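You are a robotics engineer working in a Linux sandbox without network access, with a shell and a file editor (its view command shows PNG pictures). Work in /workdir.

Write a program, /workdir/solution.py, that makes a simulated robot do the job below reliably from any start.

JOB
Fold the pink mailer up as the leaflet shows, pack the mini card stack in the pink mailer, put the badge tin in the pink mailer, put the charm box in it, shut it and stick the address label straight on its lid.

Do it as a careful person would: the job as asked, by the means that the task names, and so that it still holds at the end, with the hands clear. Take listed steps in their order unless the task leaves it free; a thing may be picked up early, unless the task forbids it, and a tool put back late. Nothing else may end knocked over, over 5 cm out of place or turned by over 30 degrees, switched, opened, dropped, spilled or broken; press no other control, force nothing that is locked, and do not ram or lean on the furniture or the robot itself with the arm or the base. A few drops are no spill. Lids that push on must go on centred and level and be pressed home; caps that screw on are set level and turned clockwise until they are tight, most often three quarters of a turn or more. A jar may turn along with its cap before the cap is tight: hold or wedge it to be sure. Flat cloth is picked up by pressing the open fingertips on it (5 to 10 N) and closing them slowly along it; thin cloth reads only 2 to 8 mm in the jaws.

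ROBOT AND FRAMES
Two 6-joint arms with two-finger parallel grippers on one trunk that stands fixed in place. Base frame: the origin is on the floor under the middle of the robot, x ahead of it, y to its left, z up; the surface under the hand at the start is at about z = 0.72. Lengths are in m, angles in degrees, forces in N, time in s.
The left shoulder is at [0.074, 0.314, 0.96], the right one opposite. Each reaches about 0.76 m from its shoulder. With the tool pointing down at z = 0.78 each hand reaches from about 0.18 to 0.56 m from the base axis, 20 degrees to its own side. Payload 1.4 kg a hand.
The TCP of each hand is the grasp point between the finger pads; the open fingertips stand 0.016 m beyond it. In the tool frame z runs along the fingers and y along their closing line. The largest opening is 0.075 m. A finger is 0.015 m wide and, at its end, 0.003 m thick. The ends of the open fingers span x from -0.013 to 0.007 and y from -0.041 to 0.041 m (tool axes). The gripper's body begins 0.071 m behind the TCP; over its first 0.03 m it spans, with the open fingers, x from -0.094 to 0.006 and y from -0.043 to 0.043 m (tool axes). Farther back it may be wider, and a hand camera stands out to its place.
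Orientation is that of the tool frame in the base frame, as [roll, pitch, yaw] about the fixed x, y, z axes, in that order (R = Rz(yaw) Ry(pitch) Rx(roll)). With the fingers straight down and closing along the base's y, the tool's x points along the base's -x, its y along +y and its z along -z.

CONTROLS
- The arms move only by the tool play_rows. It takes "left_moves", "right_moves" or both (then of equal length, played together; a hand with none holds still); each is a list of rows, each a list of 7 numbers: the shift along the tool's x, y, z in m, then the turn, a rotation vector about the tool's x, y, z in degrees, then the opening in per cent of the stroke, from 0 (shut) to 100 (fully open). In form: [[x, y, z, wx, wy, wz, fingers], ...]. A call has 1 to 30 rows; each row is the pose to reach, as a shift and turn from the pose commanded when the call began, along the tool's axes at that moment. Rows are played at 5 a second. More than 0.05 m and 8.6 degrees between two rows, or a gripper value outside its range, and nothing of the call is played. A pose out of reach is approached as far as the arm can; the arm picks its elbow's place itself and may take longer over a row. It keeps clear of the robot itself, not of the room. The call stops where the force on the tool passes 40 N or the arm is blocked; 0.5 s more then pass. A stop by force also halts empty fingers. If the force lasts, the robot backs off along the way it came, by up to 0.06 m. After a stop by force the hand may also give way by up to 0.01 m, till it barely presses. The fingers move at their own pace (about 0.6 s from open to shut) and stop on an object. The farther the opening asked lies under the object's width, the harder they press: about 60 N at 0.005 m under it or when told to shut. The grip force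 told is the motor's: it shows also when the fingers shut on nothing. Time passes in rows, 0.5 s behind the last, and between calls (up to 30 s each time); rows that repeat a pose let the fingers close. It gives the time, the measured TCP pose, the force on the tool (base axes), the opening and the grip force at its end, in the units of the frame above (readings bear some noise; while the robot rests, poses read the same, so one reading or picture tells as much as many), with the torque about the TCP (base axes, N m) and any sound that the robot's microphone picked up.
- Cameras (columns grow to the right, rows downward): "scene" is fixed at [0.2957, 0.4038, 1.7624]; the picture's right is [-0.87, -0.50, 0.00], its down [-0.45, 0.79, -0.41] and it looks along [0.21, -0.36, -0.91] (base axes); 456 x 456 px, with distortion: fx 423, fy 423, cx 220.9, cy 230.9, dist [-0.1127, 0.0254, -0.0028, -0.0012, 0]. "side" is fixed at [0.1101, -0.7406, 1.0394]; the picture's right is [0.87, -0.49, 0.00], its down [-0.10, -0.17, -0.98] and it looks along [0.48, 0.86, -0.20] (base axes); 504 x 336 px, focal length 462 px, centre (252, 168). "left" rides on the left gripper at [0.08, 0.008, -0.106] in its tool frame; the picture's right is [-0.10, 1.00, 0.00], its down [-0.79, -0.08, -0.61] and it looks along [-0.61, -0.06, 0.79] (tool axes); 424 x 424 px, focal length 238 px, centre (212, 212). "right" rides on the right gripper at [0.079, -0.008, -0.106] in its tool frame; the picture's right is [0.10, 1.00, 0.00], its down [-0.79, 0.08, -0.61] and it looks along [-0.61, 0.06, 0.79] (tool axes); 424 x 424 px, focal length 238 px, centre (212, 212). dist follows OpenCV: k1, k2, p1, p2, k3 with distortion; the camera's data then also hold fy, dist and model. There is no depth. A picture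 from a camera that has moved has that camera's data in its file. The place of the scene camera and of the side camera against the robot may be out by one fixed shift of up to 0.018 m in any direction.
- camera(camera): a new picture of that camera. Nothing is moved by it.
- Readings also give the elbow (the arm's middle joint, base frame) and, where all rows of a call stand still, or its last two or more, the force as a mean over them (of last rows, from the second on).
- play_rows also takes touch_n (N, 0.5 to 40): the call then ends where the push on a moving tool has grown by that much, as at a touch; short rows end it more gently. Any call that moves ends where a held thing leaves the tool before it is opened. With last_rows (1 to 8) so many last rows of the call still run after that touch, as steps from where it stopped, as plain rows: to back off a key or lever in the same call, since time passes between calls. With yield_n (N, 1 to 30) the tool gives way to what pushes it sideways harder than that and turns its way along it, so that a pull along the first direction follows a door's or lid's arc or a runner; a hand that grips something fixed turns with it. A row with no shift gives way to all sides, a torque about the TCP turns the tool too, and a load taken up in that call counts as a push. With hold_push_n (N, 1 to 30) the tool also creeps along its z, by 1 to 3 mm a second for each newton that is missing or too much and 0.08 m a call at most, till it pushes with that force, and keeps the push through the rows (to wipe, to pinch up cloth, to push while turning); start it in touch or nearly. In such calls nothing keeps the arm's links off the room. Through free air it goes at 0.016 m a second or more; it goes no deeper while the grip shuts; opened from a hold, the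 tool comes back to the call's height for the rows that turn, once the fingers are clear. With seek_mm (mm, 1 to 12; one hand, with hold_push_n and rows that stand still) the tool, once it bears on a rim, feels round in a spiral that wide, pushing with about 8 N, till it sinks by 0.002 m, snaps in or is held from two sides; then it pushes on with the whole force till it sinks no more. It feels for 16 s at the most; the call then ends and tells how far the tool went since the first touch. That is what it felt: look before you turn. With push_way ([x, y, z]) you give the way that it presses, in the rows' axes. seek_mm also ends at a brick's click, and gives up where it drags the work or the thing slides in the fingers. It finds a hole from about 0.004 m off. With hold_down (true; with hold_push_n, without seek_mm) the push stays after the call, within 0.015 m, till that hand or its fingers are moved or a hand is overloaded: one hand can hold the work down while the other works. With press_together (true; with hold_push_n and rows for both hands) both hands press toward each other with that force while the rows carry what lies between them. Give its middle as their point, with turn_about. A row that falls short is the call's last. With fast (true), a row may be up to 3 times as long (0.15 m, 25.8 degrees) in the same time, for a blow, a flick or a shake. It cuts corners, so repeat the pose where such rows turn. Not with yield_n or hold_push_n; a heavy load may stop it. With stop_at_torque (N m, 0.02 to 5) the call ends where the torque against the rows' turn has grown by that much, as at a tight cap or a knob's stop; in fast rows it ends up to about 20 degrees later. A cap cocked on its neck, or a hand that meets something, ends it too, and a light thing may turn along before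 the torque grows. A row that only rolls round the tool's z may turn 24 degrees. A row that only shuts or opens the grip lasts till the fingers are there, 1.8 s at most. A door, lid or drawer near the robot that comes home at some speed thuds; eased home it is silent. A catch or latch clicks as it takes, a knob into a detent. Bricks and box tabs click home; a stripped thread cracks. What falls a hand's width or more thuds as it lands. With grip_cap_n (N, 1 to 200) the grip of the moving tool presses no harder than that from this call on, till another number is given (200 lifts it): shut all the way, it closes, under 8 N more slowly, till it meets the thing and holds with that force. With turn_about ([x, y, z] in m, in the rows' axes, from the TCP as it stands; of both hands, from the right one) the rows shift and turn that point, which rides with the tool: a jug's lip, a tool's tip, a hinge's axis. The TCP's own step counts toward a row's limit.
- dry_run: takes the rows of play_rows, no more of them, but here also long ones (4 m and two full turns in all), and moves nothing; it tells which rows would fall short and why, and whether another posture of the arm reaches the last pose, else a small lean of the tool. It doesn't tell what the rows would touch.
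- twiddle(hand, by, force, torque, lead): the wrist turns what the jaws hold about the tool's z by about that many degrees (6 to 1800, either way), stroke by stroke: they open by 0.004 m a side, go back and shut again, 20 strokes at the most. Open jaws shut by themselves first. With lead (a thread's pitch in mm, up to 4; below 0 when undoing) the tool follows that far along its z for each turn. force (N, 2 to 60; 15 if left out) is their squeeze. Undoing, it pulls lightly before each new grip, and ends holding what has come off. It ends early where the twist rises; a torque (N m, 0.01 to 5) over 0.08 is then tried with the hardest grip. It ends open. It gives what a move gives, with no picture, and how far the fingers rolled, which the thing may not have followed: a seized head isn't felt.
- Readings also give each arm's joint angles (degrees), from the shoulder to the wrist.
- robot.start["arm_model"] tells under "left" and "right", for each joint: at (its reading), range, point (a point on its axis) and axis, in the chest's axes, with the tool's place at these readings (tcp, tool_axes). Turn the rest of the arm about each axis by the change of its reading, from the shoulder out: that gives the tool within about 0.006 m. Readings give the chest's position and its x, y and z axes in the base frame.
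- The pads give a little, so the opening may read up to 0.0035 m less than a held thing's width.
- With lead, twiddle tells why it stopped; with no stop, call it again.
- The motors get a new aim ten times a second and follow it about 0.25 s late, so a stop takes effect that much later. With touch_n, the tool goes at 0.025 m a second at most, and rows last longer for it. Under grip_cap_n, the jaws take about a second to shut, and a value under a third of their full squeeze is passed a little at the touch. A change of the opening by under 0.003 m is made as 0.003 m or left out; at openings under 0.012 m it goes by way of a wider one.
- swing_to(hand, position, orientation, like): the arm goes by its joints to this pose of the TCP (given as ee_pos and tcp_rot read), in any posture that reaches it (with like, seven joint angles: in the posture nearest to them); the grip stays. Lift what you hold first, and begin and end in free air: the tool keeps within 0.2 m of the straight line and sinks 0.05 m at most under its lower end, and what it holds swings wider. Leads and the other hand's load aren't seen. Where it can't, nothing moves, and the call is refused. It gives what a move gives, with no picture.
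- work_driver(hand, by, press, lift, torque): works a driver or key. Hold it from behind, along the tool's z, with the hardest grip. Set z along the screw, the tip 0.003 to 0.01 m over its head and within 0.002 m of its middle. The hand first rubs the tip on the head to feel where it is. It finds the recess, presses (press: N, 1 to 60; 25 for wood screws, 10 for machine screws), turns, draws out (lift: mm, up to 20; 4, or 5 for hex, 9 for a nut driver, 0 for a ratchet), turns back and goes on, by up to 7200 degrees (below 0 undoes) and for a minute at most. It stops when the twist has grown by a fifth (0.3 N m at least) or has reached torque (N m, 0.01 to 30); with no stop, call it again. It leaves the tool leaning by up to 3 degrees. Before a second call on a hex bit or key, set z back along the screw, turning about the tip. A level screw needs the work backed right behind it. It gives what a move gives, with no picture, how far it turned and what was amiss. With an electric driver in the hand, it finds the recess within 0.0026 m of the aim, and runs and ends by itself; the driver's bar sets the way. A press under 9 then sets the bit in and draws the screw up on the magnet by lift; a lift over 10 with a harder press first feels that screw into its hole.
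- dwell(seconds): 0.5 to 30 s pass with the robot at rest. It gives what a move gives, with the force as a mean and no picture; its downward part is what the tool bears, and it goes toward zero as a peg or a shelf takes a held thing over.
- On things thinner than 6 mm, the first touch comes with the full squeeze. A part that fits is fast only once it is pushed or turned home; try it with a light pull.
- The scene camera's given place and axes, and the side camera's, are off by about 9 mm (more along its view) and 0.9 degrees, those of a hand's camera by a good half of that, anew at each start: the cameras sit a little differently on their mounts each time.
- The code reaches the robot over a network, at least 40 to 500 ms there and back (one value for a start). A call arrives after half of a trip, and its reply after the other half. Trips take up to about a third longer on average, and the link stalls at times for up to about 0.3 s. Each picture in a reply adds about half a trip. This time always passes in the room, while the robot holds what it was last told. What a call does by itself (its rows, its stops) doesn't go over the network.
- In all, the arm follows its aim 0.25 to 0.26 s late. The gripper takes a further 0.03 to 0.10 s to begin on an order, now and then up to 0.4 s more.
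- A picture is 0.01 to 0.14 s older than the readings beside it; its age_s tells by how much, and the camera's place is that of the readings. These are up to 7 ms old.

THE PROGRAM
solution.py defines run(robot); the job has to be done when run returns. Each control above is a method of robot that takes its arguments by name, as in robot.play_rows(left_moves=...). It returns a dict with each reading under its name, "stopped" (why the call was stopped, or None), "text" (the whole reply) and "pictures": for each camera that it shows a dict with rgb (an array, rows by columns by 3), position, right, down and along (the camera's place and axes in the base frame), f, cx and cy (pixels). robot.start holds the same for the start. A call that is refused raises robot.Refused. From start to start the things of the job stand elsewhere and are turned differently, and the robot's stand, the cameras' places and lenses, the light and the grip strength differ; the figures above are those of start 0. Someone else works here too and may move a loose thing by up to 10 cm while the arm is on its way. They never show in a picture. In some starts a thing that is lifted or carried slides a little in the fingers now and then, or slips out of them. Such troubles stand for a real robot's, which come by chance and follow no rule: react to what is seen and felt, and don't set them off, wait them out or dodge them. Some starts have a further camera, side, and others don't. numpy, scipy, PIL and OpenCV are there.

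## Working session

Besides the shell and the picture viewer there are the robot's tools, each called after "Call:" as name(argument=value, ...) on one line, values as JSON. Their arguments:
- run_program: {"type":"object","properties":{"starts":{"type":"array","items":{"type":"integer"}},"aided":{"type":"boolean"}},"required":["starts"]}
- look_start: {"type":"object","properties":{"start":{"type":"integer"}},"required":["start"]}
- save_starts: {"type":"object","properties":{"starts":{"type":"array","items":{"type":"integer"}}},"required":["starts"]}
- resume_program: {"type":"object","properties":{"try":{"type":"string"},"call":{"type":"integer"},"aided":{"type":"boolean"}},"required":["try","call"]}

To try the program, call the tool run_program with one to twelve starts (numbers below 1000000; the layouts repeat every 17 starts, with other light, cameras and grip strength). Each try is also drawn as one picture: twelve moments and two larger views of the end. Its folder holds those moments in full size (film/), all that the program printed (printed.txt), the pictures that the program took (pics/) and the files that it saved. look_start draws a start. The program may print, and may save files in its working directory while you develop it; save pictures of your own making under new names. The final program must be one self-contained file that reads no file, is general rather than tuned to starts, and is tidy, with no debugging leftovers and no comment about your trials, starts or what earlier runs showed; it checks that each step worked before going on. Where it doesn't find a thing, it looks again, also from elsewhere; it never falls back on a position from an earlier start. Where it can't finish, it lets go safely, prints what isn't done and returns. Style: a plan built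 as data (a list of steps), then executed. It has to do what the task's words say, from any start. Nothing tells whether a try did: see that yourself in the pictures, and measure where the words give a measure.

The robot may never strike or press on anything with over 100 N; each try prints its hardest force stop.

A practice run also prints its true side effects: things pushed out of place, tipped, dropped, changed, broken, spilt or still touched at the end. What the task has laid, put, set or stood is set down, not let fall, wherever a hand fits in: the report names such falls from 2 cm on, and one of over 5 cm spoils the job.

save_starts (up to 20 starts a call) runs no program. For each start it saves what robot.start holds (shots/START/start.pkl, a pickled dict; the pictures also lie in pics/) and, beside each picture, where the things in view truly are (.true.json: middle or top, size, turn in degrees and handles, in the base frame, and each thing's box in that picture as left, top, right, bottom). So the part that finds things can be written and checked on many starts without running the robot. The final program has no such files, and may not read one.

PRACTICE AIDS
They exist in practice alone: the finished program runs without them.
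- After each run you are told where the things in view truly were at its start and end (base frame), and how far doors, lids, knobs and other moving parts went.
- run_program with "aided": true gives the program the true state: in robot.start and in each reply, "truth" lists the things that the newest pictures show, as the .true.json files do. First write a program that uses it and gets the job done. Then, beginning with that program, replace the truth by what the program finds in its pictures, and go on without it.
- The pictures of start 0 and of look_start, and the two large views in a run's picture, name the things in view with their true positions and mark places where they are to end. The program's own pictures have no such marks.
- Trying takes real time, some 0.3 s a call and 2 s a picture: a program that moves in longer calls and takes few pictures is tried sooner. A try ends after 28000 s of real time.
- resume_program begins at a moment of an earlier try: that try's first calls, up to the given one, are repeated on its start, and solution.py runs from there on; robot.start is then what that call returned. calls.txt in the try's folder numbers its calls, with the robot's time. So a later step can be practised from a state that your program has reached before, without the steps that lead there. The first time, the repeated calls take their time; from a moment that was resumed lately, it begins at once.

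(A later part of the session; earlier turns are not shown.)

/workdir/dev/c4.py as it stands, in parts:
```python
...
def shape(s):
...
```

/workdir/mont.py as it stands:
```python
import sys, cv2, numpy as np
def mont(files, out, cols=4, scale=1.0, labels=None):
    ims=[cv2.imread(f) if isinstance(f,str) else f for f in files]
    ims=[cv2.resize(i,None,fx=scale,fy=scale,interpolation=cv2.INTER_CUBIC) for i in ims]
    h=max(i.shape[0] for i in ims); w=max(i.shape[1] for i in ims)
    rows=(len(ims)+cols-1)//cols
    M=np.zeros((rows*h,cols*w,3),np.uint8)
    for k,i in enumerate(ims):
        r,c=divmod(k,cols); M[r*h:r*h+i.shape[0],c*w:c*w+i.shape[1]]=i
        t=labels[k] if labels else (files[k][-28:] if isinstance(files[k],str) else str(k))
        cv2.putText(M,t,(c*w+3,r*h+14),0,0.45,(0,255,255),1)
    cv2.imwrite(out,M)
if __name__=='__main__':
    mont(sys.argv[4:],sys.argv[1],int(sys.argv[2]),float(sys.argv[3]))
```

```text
truly, parts that move: pink mailer back wall turns from 90 (shut) to 0 (open) degrees: -0 at the start, -0.1 to 144.6 on the way, 91.1 at the end; pink mailer right back ear turns from 90 (shut) to 0 (open) degrees: 0 at the start, -22.8 to 152.4 on the way, 89.5 at the end; pink mailer lid turns from 90 (shut) to 0 (open) degrees: -0 at the start, -10.4 to 91.5 on the way, 91.5 at the end; pink mailer right lid wing turns from 90 (shut) to 0 (open) degrees: 0 at the start, 0 to 169.8 on the way, 101 at the end; pink mailer right outer wall turns from 90 (shut) to 0 (open) degrees: -0 at the start, -0 to 90.6 on the way, 89.6 at the end; pink mailer left inner wall turns from 90 (shut) to 0 (open) degrees: -0 at the start, -0 to 119.2 on the way, 92.7 at the end; pink mailer left back ear turns from 90 (shut) to 0 (open) degrees: 0 at the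 start, -22.8 to 150.1 on the way, 89.5 at the end; pink mailer left front ear turns from 90 (shut) to 0 (open) degrees: -0 at the start, -6.7 to 154.1 on the way, 89.4 at the end
118 s: done: find everything
195 s: done: slide the blank into reach
253 s: done: loosen the front wall
295 s: done: loosen the left wing
361 s: done: raise the back wall
449 s: done: crease the back wall
503 s: done: raise the front wall
571 s: done: crease the front wall
632 s: done: fold the right front ear in
745 s: done: fold the right back ear in
758 s: done: turn the mailer square
777 s: trouble as I tried to fold the left front ear in: the arms cannot get at the work
863 s: done: fold the left front ear in
929 s: done: fold the left back ear in
1011 s: done: raise the left outer wall
1114 s: done: roll the left inner wall in
1176 s: done: raise the right outer wall
1256 s: done: roll the right inner wall in
1295 s: done: pack the mini card stack
1335 s: done: pack the badge tin
1376 s: done: pack the charm box
1440 s: done: fold the left wing in
1497 s: done: fold the right wing in
1558 s: done: crease the tuck flap
1625 s: done: shut the lid
1692 s: done: lay the label on the lid
1732 s: done: press the label on
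The mailer is packed, shut and labelled.

start 140: the program ran to its end; ended at 1411 s after 602 calls; force stops 0; side effects: none; picture: runs/054_start140/film.png
truly, at the start (base frame, m): pink mailer middle [0.464, -0.037, 0.721], turned -104.0 degrees; mini card stack middle [0.553, 0.348, 0.734], turned -85.0 degrees; pink mailer inside top [0.468, -0.038, 0.723], turned -104.0 degrees; badge tin middle [0.464, 0.327, 0.734], turned -99.0 degrees; charm box middle [0.373, 0.355, 0.734], turned -94.0 degrees; address label middle [0.507, -0.438, 0.795], turned -90.0 degrees; pink mailer right front ear middle [0.359, -0.121, 0.721], turned to -0.0 degrees (shut 90.0, open 0.0); pink mailer front wall middle [0.384, -0.017, 0.721], turned to 0.0 degrees (shut 90.0, open 0.0); pink mailer right outer wall middle [0.435, -0.153, 0.721], turned to -0.0 degrees (shut 90.0, open 0.0); pink mailer right wall top middle [0.426, -0.187, 0.721], turned to -0.0 degrees (shut 90.0, open 0.0); pink mailer right inner wall middle [0.418, -0.22, 0.721], turned to -0.0 degrees (shut 90.0, open 0.0); pink mailer left front ear middle [0.412, 0.087, 0.721], turned to -0.0 degrees (shut 90.0, open 0.0); pink mailer right back ear middle [0.517, -0.161, 0.721], turned to 0.0 degrees (shut 90.0, open 0.0); pink mailer back wall middle [0.545, -0.057, 0.721], turned to -0.0 degrees (shut 90.0, open 0.0); pink mailer left outer wall middle [0.494, 0.079, 0.721], turned to -0.0 degrees (shut 90.0, open 0.0); pink mailer left wall top middle [0.502, 0.113, 0.721], turned to -0.0 degrees (shut 90.0, open 0.0)
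truly, at the end (base frame, m): pink mailer middle [0.399, -0.052, 0.721], turned -84.0 degrees; mini card stack middle [0.407, -0.044, 0.731], turned -83.0 degrees; pink mailer inside top [0.403, -0.052, 0.723], turned -84.0 degrees; badge tin middle [0.409, -0.05, 0.747], turned 178.0 degrees; charm box middle [0.407, -0.049, 0.763], turned -83.0 degrees; address label middle [0.402, -0.072, 0.784], turned -83.0 degrees; gift project board middle [0.463, 0.357, 0.723], turned -89.0 degrees; label feeder middle [0.551, -0.438, 0.757], turned -90.0 degrees; pink mailer right wall top middle [0.409, -0.137, 0.784], turned to 93.9 degrees (shut 90.0, open 0.0); pink mailer right front ear middle [0.38, -0.14, 0.752], turned to 89.4 degrees (shut 90.0, open 0.0)
truly, parts that move: pink mailer right front ear turns from 90 (shut) to 0 (open) degrees: -0 at the start, -6.7 to 146.8 on the way, 89.4 at the end; pink mailer front wall turns from 90 (shut) to 0 (open) degrees: 0 at the start, 0 to 138.2 on the way, 89.2 at the end; pink mailer right outer wall turns from 90 (shut) to 0 (open) degrees: -0 at the start, -0 to 90.4 on the way, 89.6 at the end; pink mailer right wall top turns from 90 (shut) to 0 (open) degrees: -0 at the start, -0 to 99.7 on the way, 93.9 at the end; pink mailer right inner wall turns from 90 (shut) to 0 (open) degrees: -0 at the start, -0.1 to 109.9 on the way, 85.5 at the end; pink mailer left front ear turns from 90 (shut) to 0 (open) degrees: -0 at the start, -6.7 to 155.4 on the way, 89.5 at the end; pink mailer right back ear turns from 90 (shut) to 0 (open) degrees: 0 at the start, -27.1 to 149.7 on the way, 89.5 at the end; pink mailer back wall turns from 90 (shut) to 0 (open) degrees: -0 at the start, -0.1 to 146.1 on the way, 91.2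 at the end
101 s: done: find everything
149 s: done: slide the blank into reach
195 s: done: loosen the front wall
231 s: done: loosen the left wing
296 s: done: raise the back wall
379 s: done: crease the back wall
414 s: done: raise the front wall
476 s: done: crease the front wall
532 s: done: fold the right front ear in
625 s: done: fold the right back ear in
639 s: done: turn the mailer square
687 s: done: fold the left front ear in
737 s: done: fold the left back ear in
788 s: done: raise the left outer wall
871 s: done: roll the left inner wall in
914 s: done: raise the right outer wall
978 s: done: roll the right inner wall in
1015 s: done: pack the mini card stack
1050 s: done: pack the badge tin
1085 s: done: pack the charm box
1146 s: done: fold the left wing in
1200 s: done: fold the right wing in
1255 s: done: crease the tuck flap
1315 s: done: shut the lid
1374 s: done: lay the label on the lid
1411 s: done: press the label on
The mailer is packed, shut and labelled.

start 141: the program ran to its end; ended at 1455 s after 615 calls; force stops 1, the hardest at 40 N; side effects: none; picture: runs/054_start141/film.png
truly, at the start (base frame, m): pink mailer middle [0.438, -0.15, 0.721], turned -55.0 degrees; mini card stack middle [0.465, 0.209, 0.734], turned 89.0 degrees; pink mailer inside top [0.441, -0.148, 0.723], turned -55.0 degrees; badge tin middle [0.557, 0.221, 0.734], turned 75.0 degrees; charm box middle [0.644, 0.182, 0.734], turned 80.0 degrees; address label middle [0.469, -0.506, 0.795], turned -93.0 degrees; label feeder middle [0.513, -0.509, 0.757], turned -93.0 degrees; pink mailer right front ear middle [0.432, -0.285, 0.721], turned to -0.0 degrees (shut 90.0, open 0.0); pink mailer front wall middle [0.37, -0.197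, 0.721], turned to 0.0 degrees (shut 90.0, open 0.0); pink mailer right wall top middle [0.526, -0.277, 0.721], turned to -0.0 degrees (shut 90.0, open 0.0); pink mailer right inner wall middle [0.545, -0.305, 0.721], turned to -0.0 degrees (shut 90.0, open 0.0); pink mailer right outer wall middle [0.506, -0.249, 0.721], turned to -0.0 degrees (shut 90.0, open 0.0); pink mailer left front ear middle [0.31, -0.108, 0.721], turned to -0.0 degrees (shut 90.0, open 0.0)
truly, at the end (base frame, m): pink mailer middle [0.381, -0.057, 0.721], turned -79.0 degrees; mini card stack middle [0.389, -0.061, 0.731], turned 101.0 degrees; pink mailer inside top [0.385, -0.056, 0.723], turned -79.0 degrees; badge tin middle [0.387, -0.062, 0.747], turned 2.0 degrees; charm box middle [0.39, -0.063, 0.763], turned 102.0 degrees; address label middle [0.389, -0.077, 0.784], turned -81.0 degrees; label feeder middle [0.513, -0.509, 0.757], turned -93.0 degrees; pink mailer right wall top middle [0.398, -0.141, 0.784], turned to 94.2 degrees (shut 90.0, open 0.0); pink mailer right outer wall middle [0.398, -0.144, 0.753], turned to 89.6 degrees (shut 90.0, open 0.0)
truly, parts that move: pink mailer right front ear turns from 90 (shut) to 0 (open) degrees: -0 at the start, -7.3 to 148.2 on the way, 89.4 at the end; pink mailer front wall turns from 90 (shut) to 0 (open) degrees: 0 at the start, 0 to 138.4 on the way, 89.2 at the end; pink mailer right wall top turns from 90 (shut) to 0 (open) degrees: -0 at the start, -0.1 to 99.6 on the way, 94.2 at the end; pink mailer right inner wall turns from 90 (shut) to 0 (open) degrees: -0 at the start, -0.1 to 100.3 on the way, 85.2 at the end; pink mailer right outer wall turns from 90 (shut) to 0 (open) degrees: -0 at the start, -0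 to 90.5 on the way, 89.6 at the end; pink mailer left front ear turns from 90 (shut) to 0 (open) degrees: -0 at the start, -7.3 to 155.8 on the way, 89.4 at the end; pink mailer left outer wall turns from 90 (shut) to 0 (open) degrees: -0 at the start, -1 to 90.6 on the way, 89.6 at the end; pink mailer left wall top turns from 90 (shut) to 0 (open) degrees: -0 at the start, -0.3 to 99.4 on the way, 87.3 at the end
97 s: done: find everything
128 s: done: slide the blank into reach
170 s: trouble as I tried to loosen the front wall: a move ended early (stopped in row 1 (right hand): the force on the tool passed its limit at 40 N (the readings are from after the stop); the commanded pose is now the measured one)
229 s: done: loosen the left wing
293 s: done: raise the back wall
379 s: done: crease the back wall
413 s: done: raise the front wall
476 s: done: crease the front wall
532 s: done: fold the right front ear in
625 s: done: fold the right back ear in
638 s: done: turn the mailer square
686 s: done: fold the left front ear in
746 s: done: fold the left back ear in
796 s: done: raise the left outer wall
886 s: done: roll the left inner wall in
931 s: done: raise the right outer wall
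995 s: done: roll the right inner wall in
1036 s: done: pack the mini card stack
1073 s: done: pack the badge tin
1135 s: done: pack the charm box
1192 s: done: fold the left wing in
1245 s: done: fold the right wing in
1302 s: done: crease the tuck flap
1357 s: done: shut the lid
1416 s: done: lay the label on the lid
1455 s: done: press the label on
The mailer is packed, shut and labelled.

start 145: the program ran to its end; ended at 1515 s after 617 calls; force stops 0; side effects: none; picture: runs/054_start145/film.png
truly, at the start (base frame, m): pink mailer middle [0.256, -0.159, 0.721], turned -72.0 degrees; mini card stack middle [0.37, 0.265, 0.734], turned 76.0 degrees; pink mailer inside top [0.26, -0.158, 0.723], turned -72.0 degrees; badge tin middle [0.462, 0.256, 0.734], turned 62.0 degrees; charm box middle [0.538, 0.199, 0.734], turned 67.0 degrees; address label middle [0.37, -0.524, 0.795], turned -60.0 degrees; pink mailer back wall middle [0.335, -0.133, 0.721], turned to -0.0 degrees (shut 90.0, open 0.0); pink mailer right back ear middle [0.367, -0.236, 0.721], turned to 0.0 degrees (shut 90.0, open 0.0); pink mailer right outer wall middle [0.293, -0.273, 0.721], turned to -0.0 degrees (shut 90.0, open 0.0); pink mailer front wall middle [0.177, -0.184, 0.721], turned to 0.0 degrees (shut 90.0, open 0.0); pink mailer left inner wall middle [0.198, 0.021, 0.721], turned to -0.0 degrees (shut 90.0, open 0.0); pink mailer lid middle [0.412, -0.108, 0.721], turned to -0.0 degrees (shut 90.0, open 0.0); pink mailer left back ear middle [0.3, -0.031, 0.721], turned to 0.0 degrees (shut 90.0, open 0.0); pink mailer left wall top middle [0.208, -0.011, 0.721], turned to -0.0 degrees (shut 90.0, open 0.0); pink mailer left outer wall middle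 [0.219, -0.045, 0.721], turned to -0.0 degrees (shut 90.0, open 0.0); pink mailer right wall top middle [0.304, -0.306, 0.721], turned to -0.0 degrees (shut 90.0, open 0.0)
truly, at the end (base frame, m): pink mailer middle [0.407, -0.047, 0.721], turned -83.0 degrees; mini card stack middle [0.413, -0.048, 0.731], turned 98.0 degrees; pink mailer inside top [0.411, -0.047, 0.723], turned -83.0 degrees; badge tin middle [0.413, -0.051, 0.747], turned -2.0 degrees; charm box middle [0.413, -0.054, 0.763], turned -83.0 degrees; address label middle [0.413, -0.064, 0.784], turned -81.0 degrees; label feeder middle [0.408, -0.502, 0.757], turned -60.0 degrees; gift project board middle [0.453, 0.227, 0.723], turned 72.0 degrees; pink mailer right wall top middle [0.418, -0.132, 0.784], turned to 94.1 degrees (shut 90.0, open 0.0)
truly, parts that move: pink mailer back wall turns from 90 (shut) to 0 (open) degrees: -0 at the start, -0.1 to 146.2 on the way, 91.1 at the end; pink mailer right back ear turns from 90 (shut) to 0 (open) degrees: 0 at the start, -27.1 to 151.4 on the way, 89.5 at the end; pink mailer right outer wall turns from 90 (shut) to 0 (open) degrees: -0 at the start, -0 to 90.4 on the way, 89.6 at the end; pink mailer front wall turns from 90 (shut) to 0 (open) degrees: 0 at the start, 0 to 138.4 on the way, 89.3 at the end; pink mailer left inner wall turns from 90 (shut) to 0 (open) degrees: -0 at the start, -0.1 to 121 on the way, 89.5 at the end; pink mailer lid turns from 90 (shut) to 0 (open) degrees: -0 at the start, -13.5 to 91.5 on the way, 91.5 at the end; pink mailer left back ear turns from 90 (shut) to 0 (open) degrees: 0 at the start, -27.1 to 153.7 on the way, 89.5 at the end; pink mailer left wall top turns from 90 (shut) to 0 (open)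 degrees: -0 at the start, -0.1 to 98 on the way, 89.9 at the end
106 s: done: find everything
139 s: done: slide the blank into reach
191 s: done: loosen the front wall
241 s: done: loosen the left wing
304 s: done: raise the back wall
388 s: done: crease the back wall
439 s: done: raise the front wall
503 s: done: crease the front wall
557 s: done: fold the right front ear in
659 s: done: fold the right back ear in
671 s: done: turn the mailer square
721 s: done: fold the left front ear in
780 s: done: fold the left back ear in
834 s: done: raise the left outer wall
945 s: done: roll the left inner wall in
991 s: done: raise the right outer wall
1059 s: done: roll the right inner wall in
1099 s: done: pack the mini card stack
1139 s: done: pack the badge tin
1176 s: done: pack the charm box
1235 s: done: fold the left wing in
1289 s: done: fold the right wing in
1347 s: done: crease the tuck flap
1410 s: done: shut the lid
1475 s: done: lay the label on the lid
1514 s: done: press the label on
The mailer is packed, shut and labelled.

start 147: the program ran to its end; ended at 1626 s after 634 calls; force stops 0; side effects: none; picture: runs/054_start147/film.png
truly, at the start (base frame, m): pink mailer middle [0.309, -0.099, 0.721], turned -96.0 degrees; mini card stack middle [0.588, 0.169, 0.734], turned -105.0 degrees; pink mailer inside top [0.313, -0.099, 0.723], turned -96.0 degrees; badge tin middle [0.497, 0.179, 0.734], turned -119.0 degrees; charm box middle [0.421, 0.236, 0.734], turned -114.0 degrees; address label middle [0.422, -0.469, 0.795], turned -90.0 degrees; pink mailer right outer wall middle [0.297, -0.218, 0.721], turned to -0.0 degrees (shut 90.0, open 0.0); pink mailer right front ear middle [0.217, -0.198, 0.721], turned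 to -0.0 degrees (shut 90.0, open 0.0); pink mailer right wall top middle [0.294, -0.253, 0.721], turned to -0.0 degrees (shut 90.0, open 0.0); pink mailer front wall middle [0.226, -0.091, 0.721], turned to 0.0 degrees (shut 90.0, open 0.0); pink mailer right back ear middle [0.379, -0.214, 0.721], turned to 0.0 degrees (shut 90.0, open 0.0); pink mailer right inner wall middle [0.29, -0.287, 0.721], turned to -0.0 degrees (shut 90.0, open 0.0); pink mailer back wall middle [0.392, -0.107, 0.721], turned to -0.0 degrees (shut 90.0, open 0.0); pink mailer right lid wing middle [0.463, -0.214, 0.721], turned to 0.0 degrees (shut 90.0, open 0.0); pink mailer left front ear middle [0.238, 0.016, 0.721], turned to -0.0 degrees (shut 90.0, open 0.0); pink mailer left outer wall middle [0.32, 0.021, 0.721], turned to -0.0 degrees (shut 90.0, open 0.0)
truly, at the end (base frame, m): pink mailer middle [0.402, -0.045, 0.721], turned -83.0 degrees; mini card stack middle [0.407, -0.042, 0.731], turned 97.0 degrees; pink mailer inside top [0.406, -0.044, 0.723], turned -83.0 degrees; badge tin middle [0.403, -0.042, 0.747], turned 177.0 degrees; charm box middle [0.405, -0.048, 0.763], turned 98.0 degrees; address label middle [0.407, -0.063, 0.784], turned -81.0 degrees; label feeder middle [0.466, -0.469, 0.757], turned -90.0 degrees; pink mailer right wall top middle [0.413, -0.129, 0.784], turned to 92.2 degrees (shut 90.0, open 0.0); pink mailer right front ear middle [0.384, -0.133, 0.752], turned to 89.4 degrees (shut 90.0, open 0.0)
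truly, parts that move: pink mailer right outer wall turns from 90 (shut) to 0 (open) degrees: -0 at the start, -0 to 90.6 on the way, 89.6 at the end; pink mailer right front ear turns from 90 (shut) to 0 (open) degrees: -0 at the start, -8.5 to 157 on the way, 89.4 at the end; pink mailer right wall top turns from 90 (shut) to 0 (open) degrees: -0 at the start, -0.1 to 99.3 on the way, 92.2 at the end; pink mailer front wall turns from 90 (shut) to 0 (open) degrees: 0 at the start, 0 to 139 on the way, 89.3 at the end; pink mailer right back ear turns from 90 (shut) to 0 (open) degrees: 0 at the start, -25.6 to 154.6 on the way, 89.5 at the end; pink mailer right inner wall turns from 90 (shut) to 0 (open) degrees: -0 at the start, -0 to 120.4 on the way, 87.1 at the end; pink mailer back wall turns from 90 (shut) to 0 (open) degrees: -0 at the start, -0.1 to 145.7 on the way, 91.1 at the end; pink mailer right lid wing turns from 90 (shut) to 0 (open) degrees: 0 at the start, -2.6 to 171 on the way, 101.6 at the end
116 s: done: find everything
147 s: done: slide the blank into reach
202 s: done: loosen the front wall
246 s: done: loosen the left wing
310 s: done: raise the back wall
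396 s: done: crease the back wall
465 s: done: raise the front wall
530 s: done: crease the front wall
589 s: done: fold the right front ear in
691 s: done: fold the right back ear in
704 s: done: turn the mailer square
755 s: trouble as I tried to fold the left front ear in: it has not come out as it should
813 s: done: fold the left front ear in
867 s: done: fold the left back ear in
922 s: done: raise the left outer wall
1016 s: done: roll the left inner wall in
1079 s: done: raise the right outer wall
1155 s: done: roll the right inner wall in
1200 s: done: pack the mini card stack
1240 s: done: pack the badge tin
1281 s: done: pack the charm box
1342 s: done: fold the left wing in
1399 s: done: fold the right wing in
1459 s: done: crease the tuck flap
1524 s: done: shut the lid
1588 s: done: lay the label on the lid
1626 s: done: press the label on
The mailer is packed, shut and labelled.

start 152: the program ran to its end; ended at 1698 s after 724 calls; force stops 0; side effects: none; picture: runs/054_start152/film.png
truly, at the start (base frame, m): pink mailer middle [0.285, -0.21, 0.721], turned -79.0 degrees; mini card stack middle [0.438, 0.1, 0.734], turned -175.0 degrees; pink mailer inside top [0.289, -0.21, 0.723], turned -79.0 degrees; badge tin middle [0.416, 0.19, 0.734], turned 171.0 degrees; charm box middle [0.445, 0.28, 0.734], turned 176.0 degrees; address label middle [0.376, -0.505, 0.795], turned -78.0 degrees; pink mailer back wall middle [0.367, -0.195, 0.721], turned to -0.0 degrees (shut 90.0, open 0.0); pink mailer right back ear middle [0.385, -0.301, 0.721], turned to 0.0 degrees (shut 90.0, open 0.0); pink mailer right outer wall middle [0.307, -0.328, 0.721], turned to -0.0 degrees (shut 90.0, open 0.0); pink mailer front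 wall middle [0.204, -0.226, 0.721], turned to 0.0 degrees (shut 90.0, open 0.0); pink mailer lid middle [0.447, -0.18, 0.721], turned to -0.0 degrees (shut 90.0, open 0.0); pink mailer left back ear middle [0.345, -0.09, 0.721], turned to 0.0 degrees (shut 90.0, open 0.0); pink mailer right wall top middle [0.314, -0.363, 0.721], turned to -0.0 degrees (shut 90.0, open 0.0); pink mailer left outer wall middle [0.263, -0.093, 0.721], turned to -0.0 degrees (shut 90.0, open 0.0); pink mailer right front ear middle [0.225, -0.331, 0.721], turned to -0.0 degrees (shut 90.0, open 0.0); pink mailer right lid wing middle [0.465, -0.278, 0.721], turned to 0.0 degrees (shut 90.0, open 0.0)
truly, at the end (base frame, m): pink mailer middle [0.408, -0.059, 0.721], turned -88.0 degrees; mini card stack middle [0.419, -0.054, 0.731], turned 93.0 degrees; pink mailer inside top [0.412, -0.059, 0.723], turned -88.0 degrees; badge tin middle [0.418, -0.065, 0.747], turned 172.0 degrees; charm box middle [0.411, -0.062, 0.763], turned 94.0 degrees; address label middle [0.376, -0.505, 0.795], turned -78.0 degrees; label feeder middle [0.419, -0.496, 0.757], turned -78.0 degrees; gift project board middle [0.45, 0.199, 0.723], turned -180.0 degrees; pink mailer right wall top middle [0.411, -0.144, 0.784], turned to 93.4 degrees (shut 90.0, open 0.0); pink mailer right front ear middle [0.382, -0.145, 0.752], turned to 89.4 degrees (shut 90.0, open 0.0); pink mailer right outer wall middle [0.411, -0.147, 0.753], turned to 89.6 degrees (shut 90.0, open 0.0)
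truly, parts that move: pink mailer back wall turns from 90 (shut) to 0 (open) degrees: -0 at the start, -0.1 to 145.2 on the way, 91.2 at the end; pink mailer right back ear turns from 90 (shut) to 0 (open) degrees: 0 at the start, -24.4 to 152.2 on the way, 89.5 at the end; pink mailer right outer wall turns from 90 (shut) to 0 (open) degrees: -0 at the start, -0 to 90.4 on the way, 89.6 at the end; pink mailer front wall turns from 90 (shut) to 0 (open) degrees: 0 at the start, 0 to 138 on the way, 89.2 at the end; pink mailer lid turns from 90 (shut) to 0 (open) degrees: -0 at the start, -12.5 to 91.4 on the way, 91.4 at the end; pink mailer left back ear turns from 90 (shut) to 0 (open) degrees: 0 at the start, -24.4 to 151.3 on the way, 89.5 at the end; pink mailer right wall top turns from 90 (shut) to 0 (open) degrees: -0 at the start, -0.1 to 99.6 on the way, 93.4 at the end; pink mailer left outer wall turns from 90 (shut) to 0 (open) degrees: -0 at the start, -0 to 90.4 on the way, 89.6 at the end
97 s: done: find everything
125 s: done: slide the blank into reach
139 s: trouble as I tried to loosen the front wall: a move fell short
236 s: done: loosen the front wall
285 s: done: loosen the left wing
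345 s: done: raise the back wall
427 s: done: crease the back wall
474 s: done: raise the front wall
535 s: done: crease the front wall
590 s: done: fold the right front ear in
627 s: trouble as I tried to fold the right back ear in: the arms cannot get at the work
725 s: done: fold the right back ear in
737 s: done: turn the mailer square
757 s: trouble as I tried to fold the left front ear in: the arms cannot get at the work
840 s: trouble as I tried to fold the left front ear in: it has not come out as it should
895 s: done: fold the left front ear in
946 s: done: fold the left back ear in
998 s: done: raise the left outer wall
1085 s: done: roll the left inner wall in
1140 s: done: raise the right outer wall
1205 s: done: roll the right inner wall in
1242 s: done: pack the mini card stack
1278 s: done: pack the badge tin
1311 s: done: pack the charm box
1369 s: done: fold the left wing in
1422 s: done: fold the right wing in
1479 s: done: crease the tuck flap
1562 s: done: shut the lid
1566 s: trouble as I tried to lay the label on the lid: the arms cannot get at the work
1597 s: trouble as I tried to lay the label on the lid: the arms cannot get at the work
1629 s: trouble as I tried to lay the label on the lid: the arms cannot get at the work
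1657 s: trouble as I tried to lay the label on the lid: the arms cannot get at the work
1686 s: trouble as I tried to lay the label on the lid: the arms cannot get at the work
Not done: lay the label on the lid, press the label on

start 137: the program ran to its end; ended at 1072 s after 455 calls; force stops 1, the hardest at 40 N; side effects: none; picture: runs/054_start137/film.png
truly, at the start (base frame, m): pink mailer middle [0.466, -0.103, 0.721], turned -82.0 degrees; mini card stack middle [0.611, 0.164, 0.734], turned -114.0 degrees; pink mailer inside top [0.47, -0.102, 0.723], turned -82.0 degrees; badge tin middle [0.522, 0.188, 0.734], turned -128.0 degrees; charm box middle [0.456, 0.257, 0.734], turned -123.0 degrees; address label middle [0.518, -0.432, 0.795], turned -119.0 degrees; pink mailer right front ear middle [0.399, -0.22, 0.721], turned to -0.0 degrees (shut 90.0, open 0.0); pink mailer right outer wall middle [0.482, -0.222, 0.721], turned to -0.0 degrees (shut 90.0, open 0.0); pink mailer right wall top middle [0.486, -0.256, 0.721], turned to -0.0 degrees (shut 90.0, open 0.0); pink mailer right inner wall middle [0.491, -0.29, 0.721], turned to -0.0 degrees (shut 90.0, open 0.0); pink mailer front wall middle [0.384, -0.114, 0.721], turned to 0.0 degrees (shut 90.0, open 0.0); pink mailer right back ear middle [0.561, -0.198, 0.721], turned to 0.0 degrees (shut 90.0, open 0.0); pink mailer back wall middle [0.548, -0.092, 0.721], turned to -0.0 degrees (shut 90.0, open 0.0); pink mailer left front ear middle [0.371, -0.007, 0.721], turned to -0.0 degrees (shut 90.0, open 0.0); label feeder middle [0.557, -0.453, 0.757], turned -119.0 degrees; pink mailer right lid wing middle [0.642, -0.18, 0.721], turned to 0.0 degrees (shut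 90.0, open 0.0)
truly, at the end (base frame, m): pink mailer middle [0.37, -0.046, 0.721], turned -83.0 degrees; mini card stack middle [0.611, 0.164, 0.734], turned -114.0 degrees; pink mailer inside top [0.374, -0.045, 0.723], turned -83.0 degrees; badge tin middle [0.522, 0.188, 0.734], turned -128.0 degrees; charm box middle [0.456, 0.257, 0.734], turned -123.0 degrees; address label middle [0.518, -0.432, 0.795], turned -119.0 degrees; label feeder middle [0.557, -0.453, 0.757], turned -119.0 degrees; pink mailer right inner wall middle [0.394, -0.233, 0.722], turned to 0.0 degrees (shut 90.0, open 0.0); pink mailer right wall top middle [0.39, -0.199, 0.722], turned to -0.1 degrees (shut 90.0, open 0.0); pink mailer right outer wall middle [0.385, -0.165, 0.722], turned to 0.3 degrees (shut 90.0, open 0.0); pink mailer right front ear middle [0.349, -0.134, 0.754], turned to 88.8 degrees (shut 90.0, open 0.0); pink mailer left inner wall middle [0.347, 0.138, 0.737], turned to -0.4 degrees (shut 90.0, open 0.0)
truly, parts that move: pink mailer right front ear turns from 90 (shut) to 0 (open) degrees: -0 at the start, -8.4 to 153.4 on the way, 88.8 at the end; pink mailer right outer wall turns from 90 (shut) to 0 (open) degrees: -0 at the start, -0 to 2.6 on the way, 0.3 at the end; pink mailer right wall top turns from 90 (shut) to 0 (open) degrees: -0 at the start, -0.1 to 0.9 on the way, -0.1 at the end; pink mailer right inner wall turns from 90 (shut) to 0 (open) degrees: -0 at the start, -0 to 0.1 on the way, 0 at the end; pink mailer front wall turns from 90 (shut) to 0 (open) degrees: 0 at the start, 0 to 139 on the way, 82.9 at the end; pink mailer right back ear turns from 90 (shut) to 0 (open) degrees: 0 at the start, -25.8 to 154.8 on the way, 91.4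 at the end; pink mailer back wall turns from 90 (shut) to 0 (open) degrees: -0 at the start, -0.1 to 145.7 on the way, 72.7 at the end; pink mailer left front ear turns from 90 (shut) to 0 (open) degrees: -0 at the start, -8.4 to 90.3 on the way, 52.7 at the end
98 s: done: find everything
117 s: done: slide the blank into reach
149 s: trouble as I tried to loosen the front wall: a move ended early (stopped in row 7 (right hand): the force on the tool passed its limit at 40 N (the readings are from after the stop); the commanded pose is now the measured one)
181 s: done: loosen the front wall
221 s: trouble as I tried to loosen the left wing: a move ended early (stopped in row 1 (right hand): the arm was blocked (hand on something outside); the commanded pose is now the measured one)
251 s: done: loosen the left wing
312 s: done: raise the back wall
390 s: done: crease the back wall
435 s: done: raise the front wall
493 s: done: crease the front wall
544 s: done: fold the right front ear in
647 s: done: fold the right back ear in
658 s: done: turn the mailer square
706 s: done: fold the left front ear in
760 s: done: fold the left back ear in
809 s: trouble as I tried to raise the left outer wall: it has not come out as it should
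871 s: trouble as I tried to raise the left outer wall: it has not come out as it should
934 s: trouble as I tried to raise the left outer wall: it has not come out as it should
998 s: trouble as I tried to raise the left outer wall: it has not come out as it should
1060 s: trouble as I tried to raise the left outer wall: it has not come out as it should
Not done: raise the left outer wall, roll the left inner wall in, raise the right outer wall, roll the right inner wall in, pack the mini card stack, pack the badge tin, pack the charm box, fold the left wing in, fold the right wing in, crease the tuck flap, shut the lid, lay the label on the lid, press the label on

start 139: the program ran to its end; ended at 1550 s after 640 calls; force stops 0; side effects: none; picture: runs/054_start139/film.png
truly, at the start (base frame, m): pink mailer middle [0.27, -0.141, 0.721], turned -62.0 degrees; mini card stack middle [0.441, 0.16, 0.734], turned -99.0 degrees; pink mailer inside top [0.273, -0.139, 0.723], turned -62.0 degrees; badge tin middle [0.349, 0.16, 0.734], turned -113.0 degrees; charm box middle [0.268, 0.209, 0.734], turned -108.0 degrees; address label middle [0.382, -0.495, 0.795], turned -72.0 degrees; pink mailer right outer wall middle [0.326, -0.247, 0.721], turned to -0.0 degrees (shut 90.0, open 0.0); pink mailer right wall top middle [0.343, -0.277, 0.721], turned to -0.0 degrees (shut 90.0, open 0.0); pink mailer right front ear middle [0.248, -0.274, 0.721], turned to -0.0 degrees (shut 90.0, open 0.0); pink mailer right inner wall middle [0.359, -0.307, 0.721], turned to -0.0 degrees (shut 90.0, open 0.0); pink mailer right back ear middle [0.392, -0.197, 0.721], turned to 0.0 degrees (shut 90.0, open 0.0); pink mailer front wall middle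 [0.197, -0.18, 0.721], turned to 0.0 degrees (shut 90.0, open 0.0); pink mailer back wall middle [0.343, -0.102, 0.721], turned to -0.0 degrees (shut 90.0, open 0.0); pink mailer right lid wing middle [0.462, -0.152, 0.721], turned to 0.0 degrees (shut 90.0, open 0.0); pink mailer lid middle [0.415, -0.063, 0.721], turned to -0.0 degrees (shut 90.0, open 0.0); pink mailer left front ear middle [0.147, -0.084, 0.721], turned to -0.0 degrees (shut 90.0, open 0.0)
truly, at the end (base frame, m): pink mailer middle [0.405, -0.07, 0.721], turned -100.0 degrees; mini card stack middle [0.417, -0.069, 0.731], turned -101.0 degrees; pink mailer inside top [0.409, -0.07, 0.723], turned -100.0 degrees; badge tin middle [0.413, -0.085, 0.747], turned 161.0 degrees; charm box middle [0.41, -0.066, 0.763], turned 80.0 degrees; address label middle [0.397, -0.085, 0.784], turned -99.0 degrees; label feeder middle [0.424, -0.481, 0.757], turned -72.0 degrees; gift project board middle [0.356, 0.19, 0.723], turned -103.0 degrees; pink mailer right wall top middle [0.39, -0.154, 0.784], turned to 92.8 degrees (shut 90.0, open 0.0); pink mailer right outer wall middle [0.389, -0.157, 0.753], turned to 89.6 degrees (shut 90.0, open 0.0); pink mailer right front ear middle [0.361, -0.148, 0.752], turned to 89.4 degrees (shut 90.0, open 0.0); pink mailer right inner wall middle [0.391, -0.15, 0.754], turned to 86.5 degrees (shut 90.0, open 0.0); pink mailer right back ear middle [0.418, -0.159, 0.751], turned to 89.5 degrees (shut 90.0, open 0.0); pink mailer right lid wing middle [0.394, -0.141, 0.76], turned to 101.3 degrees (shut 90.0, open 0.0)
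truly, parts that move: pink mailer right outer wall turns from 90 (shut) to 0 (open) degrees: -0 at the start, -0 to 90.4 on the way, 89.6 at the end; pink mailer right wall top turns from 90 (shut) to 0 (open) degrees: -0 at the start, -0 to 99.6 on the way, 92.8 at the end; pink mailer right front ear turns from 90 (shut) to 0 (open) degrees: -0 at the start, -5.9 to 154.9 on the way, 89.4 at the end; pink mailer right inner wall turns from 90 (shut) to 0 (open) degrees: -0 at the start, -0 to 111.3 on the way, 86.5 at the end; pink mailer right back ear turns from 90 (shut) to 0 (open) degrees: 0 at the start, -24.8 to 153 on the way, 89.5 at the end; pink mailer front wall turns from 90 (shut) to 0 (open) degrees: 0 at the start, 0 to 137.7 on the way, 89.3 at the end; pink mailer back wall turns from 90 (shut) to 0 (open) degrees: -0 at the start, -0.1 to 145.4 on the way, 91.2 at the end; pink mailer right lid wing turns from 90 (shut) to 0 (open) degrees: 0 at the start, 0 to 169.7 on the way, 101.3 at the end
105 s: done: find everything
124 s: done: slide the blank into reach
175 s: done: loosen the front wall
242 s: done: loosen the left wing
307 s: done: raise the back wall
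391 s: done: crease the back wall
456 s: done: raise the front wall
519 s: done: crease the front wall
577 s: done: fold the right front ear in
676 s: done: fold the right back ear in
688 s: done: turn the mailer square
736 s: done: fold the left front ear in
791 s: done: fold the left back ear in
807 s: trouble as I tried to raise the left outer wall: no clear way for the left hand
880 s: done: raise the left outer wall
986 s: done: roll the left inner wall in
1033 s: done: raise the right outer wall
1102 s: done: roll the right inner wall in
1139 s: done: pack the mini card stack
1177 s: done: pack the badge tin
1214 s: done: pack the charm box
1270 s: done: fold the left wing in
1323 s: done: fold the right wing in
1381 s: done: crease the tuck flap
1446 s: done: shut the lid
1511 s: done: lay the label on the lid
1549 s: done: press the label on
The mailer is packed, shut and labelled.
```

```bash
cd /workdir; for d in runs/054_start* runs/053_start1{19,34}; do echo $d $(stat -c '%w %y' $d/printed.txt | cut -c12-19,47-55) $(ls -l --time-style=+%T $d/pics | awk 'NR>1{print $6}' | sort | sed -n '1p;$p' | tr '\n' ' '); done; sed -n 46,71p src/h_label.py; grep -n "^def fold_ear" -A36 src/f_fold.py; grep -n "^def raise_side" -B22 -A32 src/f_fold.py; grep -n "^def review" -A26 src/*.py | cut -d- -f3-; R=runs/054_start137/pics; ls $R | grep png | tail -32 | tr '\n' ' '; python3 mont.py v/a.png 5 0.75 $(ls $R/*.png | tail -27 | head -10)
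```

```text
runs/054_start136 06:52:01 07:52:07 00:00:00 00:00:00
runs/054_start137 06:50:54 07:39:28 00:00:00 00:00:00
runs/054_start139 06:53:09 07:55:37 00:00:00 00:00:00
runs/054_start140 06:52:00 07:51:29 00:00:00 00:00:00
runs/054_start141 06:50:54 07:53:01 00:00:00 00:00:00
runs/054_start145 06:50:53 07:55:25 00:00:00 00:00:00
runs/054_start147 06:50:54 07:59:54 00:00:00 00:00:00
runs/054_start148 06:53:09 07:53:01 00:00:00 00:00:00
runs/054_start149 06:52:03 08:00:02 00:00:00 00:00:00
runs/054_start152 06:51:55 07:59:19 00:00:00 00:00:00
runs/053_start119 05:23:51 06:23:39 00:00:00 00:00:00
runs/053_start134 05:25:01 06:24:18 00:00:00 00:00:00
    """Come down on the label slowly, as the lid is hard, and then press."""
    rows = cell.track(side, [*before, Way(shift(z=9) @ stage.poses)], 10)
    pressing = [Way(None, None, share * stage.force) for share in (0, 0.2, 0.4, 0.7, 1, 1)]
    cell.play({side: rows + cell.track(side, [Way(stage.poses), *pressing], 3, rows)})


def plan_labelling(cell, side):
    work = carrying(cell, side, *labelling(cell))
    pin = holding(cell, -side, dabbing(cell.mailer, [(24, 0)], 4), work.stages[1])
    return work._replace(effort=work.effort + cell.effort, pin=pin)


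def watch(cell, side, label, pin):
    """A picture, from the free hand, of the lid and of the label that is held over it."""
    try:
        view = overlooking(cell, side, label[:3, 3] - 25 * UP, (210, 250), -label[:3, 2] - UP)
    except Trouble:
        view = standoff(cell.mailer, pin)
    cell.travel(side, view, OPEN)
    cell.arms[-side].burden = EMPTY
    return look(cell, side)


def lay_label(cell):
    """One hand draws the label off the feeder and holds its far end on the lid; the other pins that end while the first lets go."""
    review(cell, RIGHT)
767:def fold_ear(cell, side, end, top=153, seconds=8):
768-    def planner(side):
769-        pin = pinning_base(cell.mailer, [(x, -side * y) for x in (-16, 0, 16) for y in (15, 42)], 22)
770-        return plan_work(cell, side, turning_in(cell.mailer, side, ear, (34, -side * end * 17), top), 2, pin)
771-
772-    ear = f"{SIDE[side]} {END[end]} ear"
773-    work = begin(cell, arranged(cell, planner, [side]))
774-    cell.follow(side, work[:2], pace=9)
775-    cell.follow(side, work[2:], pace=9)
776-    back, rest = eased(cell, work, ear, seconds)
777-    cell.follow(side, back, pace=12)
778-    cell.mailer = cell.mailer.folded({ear: rest})
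779-    lift_off(cell, side)
780-    lift_off(cell, -side)
781-    review(cell, side, span(f"{END[end]} wall", 60, 95), span(ear, 0, 110))
546-        down = weight * unit(state.frames()[wall][:3, 2] - UP)
547-        stages.append(push._replace(force=push.force + wrench(down), cost=push.cost + 2 * (weight - push.poses[:, :3, 2] @ down)))
548-    return coming_up(mailer, stages[0], 16 * end * mailer.pose[:3, 0]) + stages
549-
550-
551-def chain_angles(mailer, side):
552-    return [mailer.angles[name] for name in chain(side)]
553-
554-
555-def raising(mailer, side):
556-    """Stages in which the shut fingers get under a side's flat walls, while the mailer is lifted, and push them up."""
557-    outer, _, inner = chain(side)
558-    push = []
559-    for angle in np.linspace(25, 86, 6):
560-        state = mailer.folded({outer: angle})
561-        force = wrench(state.frames()[outer][:3, 2] * resistance(outer, angle, 0) / 112)
562-        attitudes = from_side(side, range(35, 91, 5), range(54, 83, 4)) if angle < 30 else ATTITUDES
563-        push.append(pushing(state, side, inner, (42, side * 30), 0, attitudes=attitudes)._replace(force=force))
564-    lifted = mailer.folded({}, shift(z=LIFT) @ mailer.pose)
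565-    return [Stage(shift(*side * 52 * mailer.pose[:3, 1] - 6 * UP) @ push[0].poses, 0, mailer), Stage(push[0].poses, 0, lifted)] + push
566-
567-
568:def raise_side(cell, side):
569-    outer = f"{SIDE[side]} outer wall"
570-    hold_for(cell, side, raising)
571-    work, holder = reach(cell, beside_holder(cell, side, raising)), cell.arms[-side]
572-    down, wall = Way(holder.target, None, holder.force), cell.mailer.frames()["front wall"]
573-    lifted = shift(z=LIFT + 12 * min(cell.attempt, 2)) @ wall @ turn(1, 12) @ inv(wall) @ down.pose
574-    try:
575-        cell.move(-side, Way(None), Way(lifted), pace=8)
576-        cell.follow(side, work[:2], pace=9)
577-    finally:
578-        rows = cell.track(-side, [Way(shift(z=10) @ down.pose)], 8)
579-        cell.play({-side: rows + cell.track(-side, [Way(down.pose), down], 4, rows)})
580-    cell.follow(side, work[2:], pace=9)
581-    back, rest = eased(cell, work[2:], outer, 4)
582-    cell.follow(side, back, pace=12)
583-    cell.mailer = cell.mailer.folded({outer: rest})
584-    lift_off(cell, side)
585-    review(cell, side, span(outer, 0, 70))
586-
587-
588-LIFT = 84.0
589-ROLL = ((10, 9, 28, 36, 28, 2.5, 0.5), (35, 9, 28, 36, 28, 2, 2), (60, 9, 27, 35, 16, 1.5, 3), (85, 9, 25, 28, 0, 1.5, 4),
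590-        (100, 16, 26, 20, 0, 1.5, 4), (100, 38, 36, 9, 0, 1, 1), (99, 57, 48, -2, 0, 0, 0), (70, 110, 48, -6, 0, 0, -1))
591-KNEAD = ((0, 1, 60), (0, -18, 8), (-9, 3, 60), (7, 3, 60), (0, -18, 8), (-9, 4, 60), (7, 4, 60), (0, -22, 10), (0, -14, 6))
592-
593-
594-def rolling(mailer, side):
595-    """Stages in which one finger pushes a side's inner wall over the ears, the other gets behind the outer wall, and both pinch.
596-
597-    The pinch lies deep and draws upward, as the inner wall has to rise for its tab to pass over the base.
598-    Then the shut fingers press on the wall top, to send the tab down its slot.
599-    """
600-    outer, top, inner = chain(side)
src/f_fold.py:199:def review(cell, side, *choices, at=(0, 0, 50)):
    """See from above, with a hand's camera, what some work has come to; the other hand makes room unless it holds the mailer."""
    if not cell.arms[-side].force.any():
        cell.park(-side)
    point, toward = apply(cell.mailer.pose, vec(*at)), cell.mailer.pose[:3, :3] @ vec(0.25, 0, -1)
    try:
        cell.travel(side, overlooking(cell, side, point, (230, 270, 310), toward))
    except Trouble:
        cell.park(side)
        side = None
    look(cell, side, choices)


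def place_of(pose):
    return np.r_[pose[:2, 3], heading_of(pose)]


def between(start, goal, share):
    """A pose on the table part of the way from one to another."""
    return flat_pose(*(start + (goal - start) * share)[:2, 3], heading_of(start) + wrap(heading_of(goal) - heading_of(start)) * share)


def remoteness(start, goal):
    """How far one pose on the table is from another, counting a degree as three millimetres."""
    return np.linalg.norm(np.r_[(goal - start)[:2, 3], 3 * wrap(heading_of(goal) - heading_of(start))])


331_right.png 334_right.png 337_right.png 341_right.png 345_left.png 356_left.png 362_right.png 367_left.png 378_left.png 382_right.png 386_left.png 397_left.png 402_scene.png 405_right.png 408_right.png 412_left.png 423_left.png 428_scene.png 431_right.png 434_right.png 438_left.png 449_left.png 454_scene.png 457_right.png 460_right.png 464_left.png 475_left.png 480_scene.png 483_right.png 486_right.png 490_left.png 500_left.png 
```

View /workdir/v/a.png

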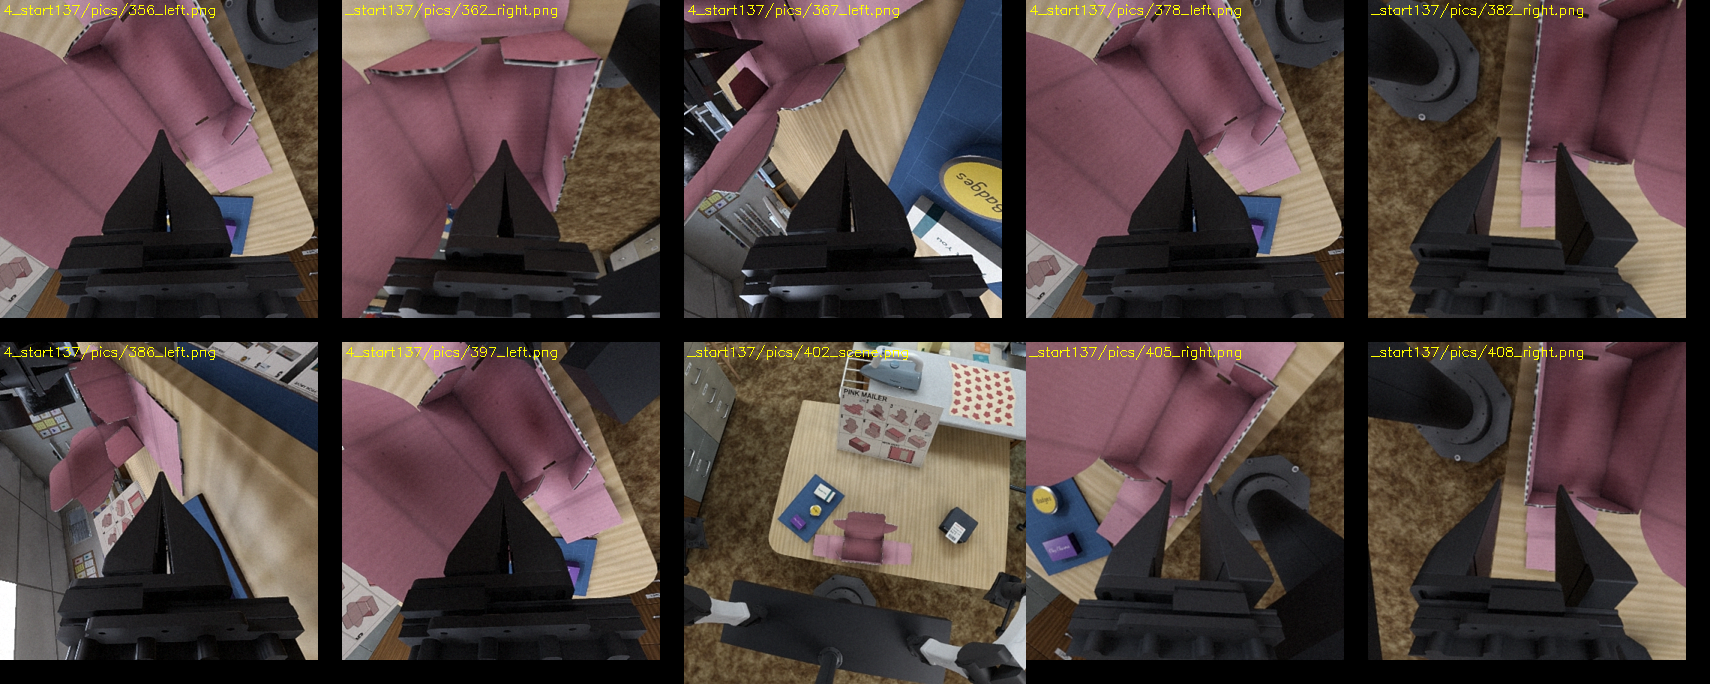

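```bash
cd /workdir; ls -l --time-style=+%T solution.py; python3 -m py_compile solution.py && echo compiles; grep -c "open(\|truth" solution.py; timeout 20 python3 - <<'E'
import cv2
from mont import mont
S=[136,148,149,140,141,145,147,152,137,139]
ims=[]
for s in S:
    im=cv2.imread(f'runs/054_start{s}/film.png'); h,w=im.shape[:2]
    ims.append(im[int(h*.4):int(h*.6),int(w*.75):][:,55:265])
mont(ims,'v/a.png',5,1.7,[str(s) for s in S])
E
```

```text
-rw-r--r-- 1 agent agent 138177 06:48:12 solution.py
compiles
0
```

View /workdir/v/a.png

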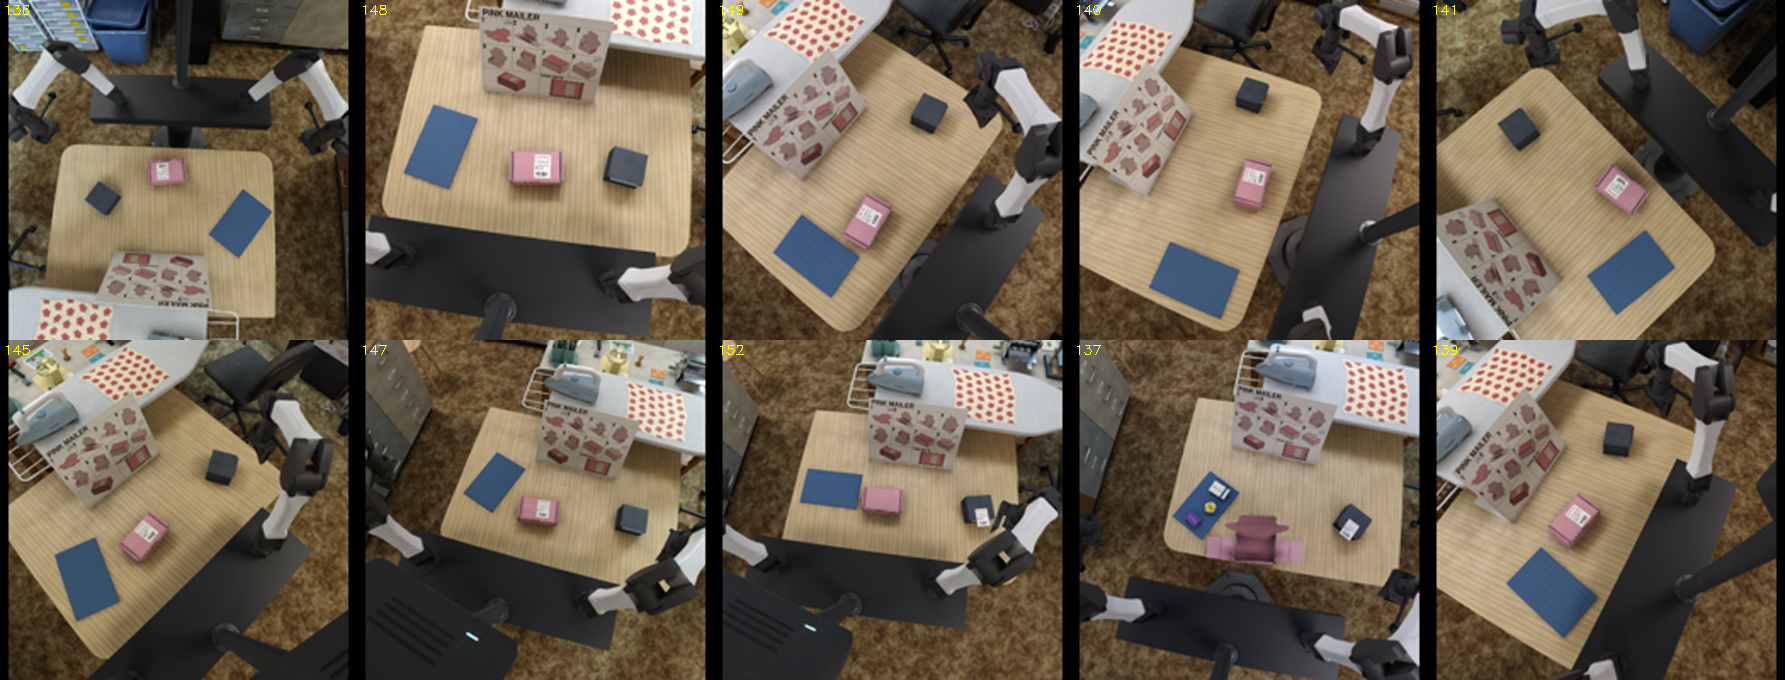

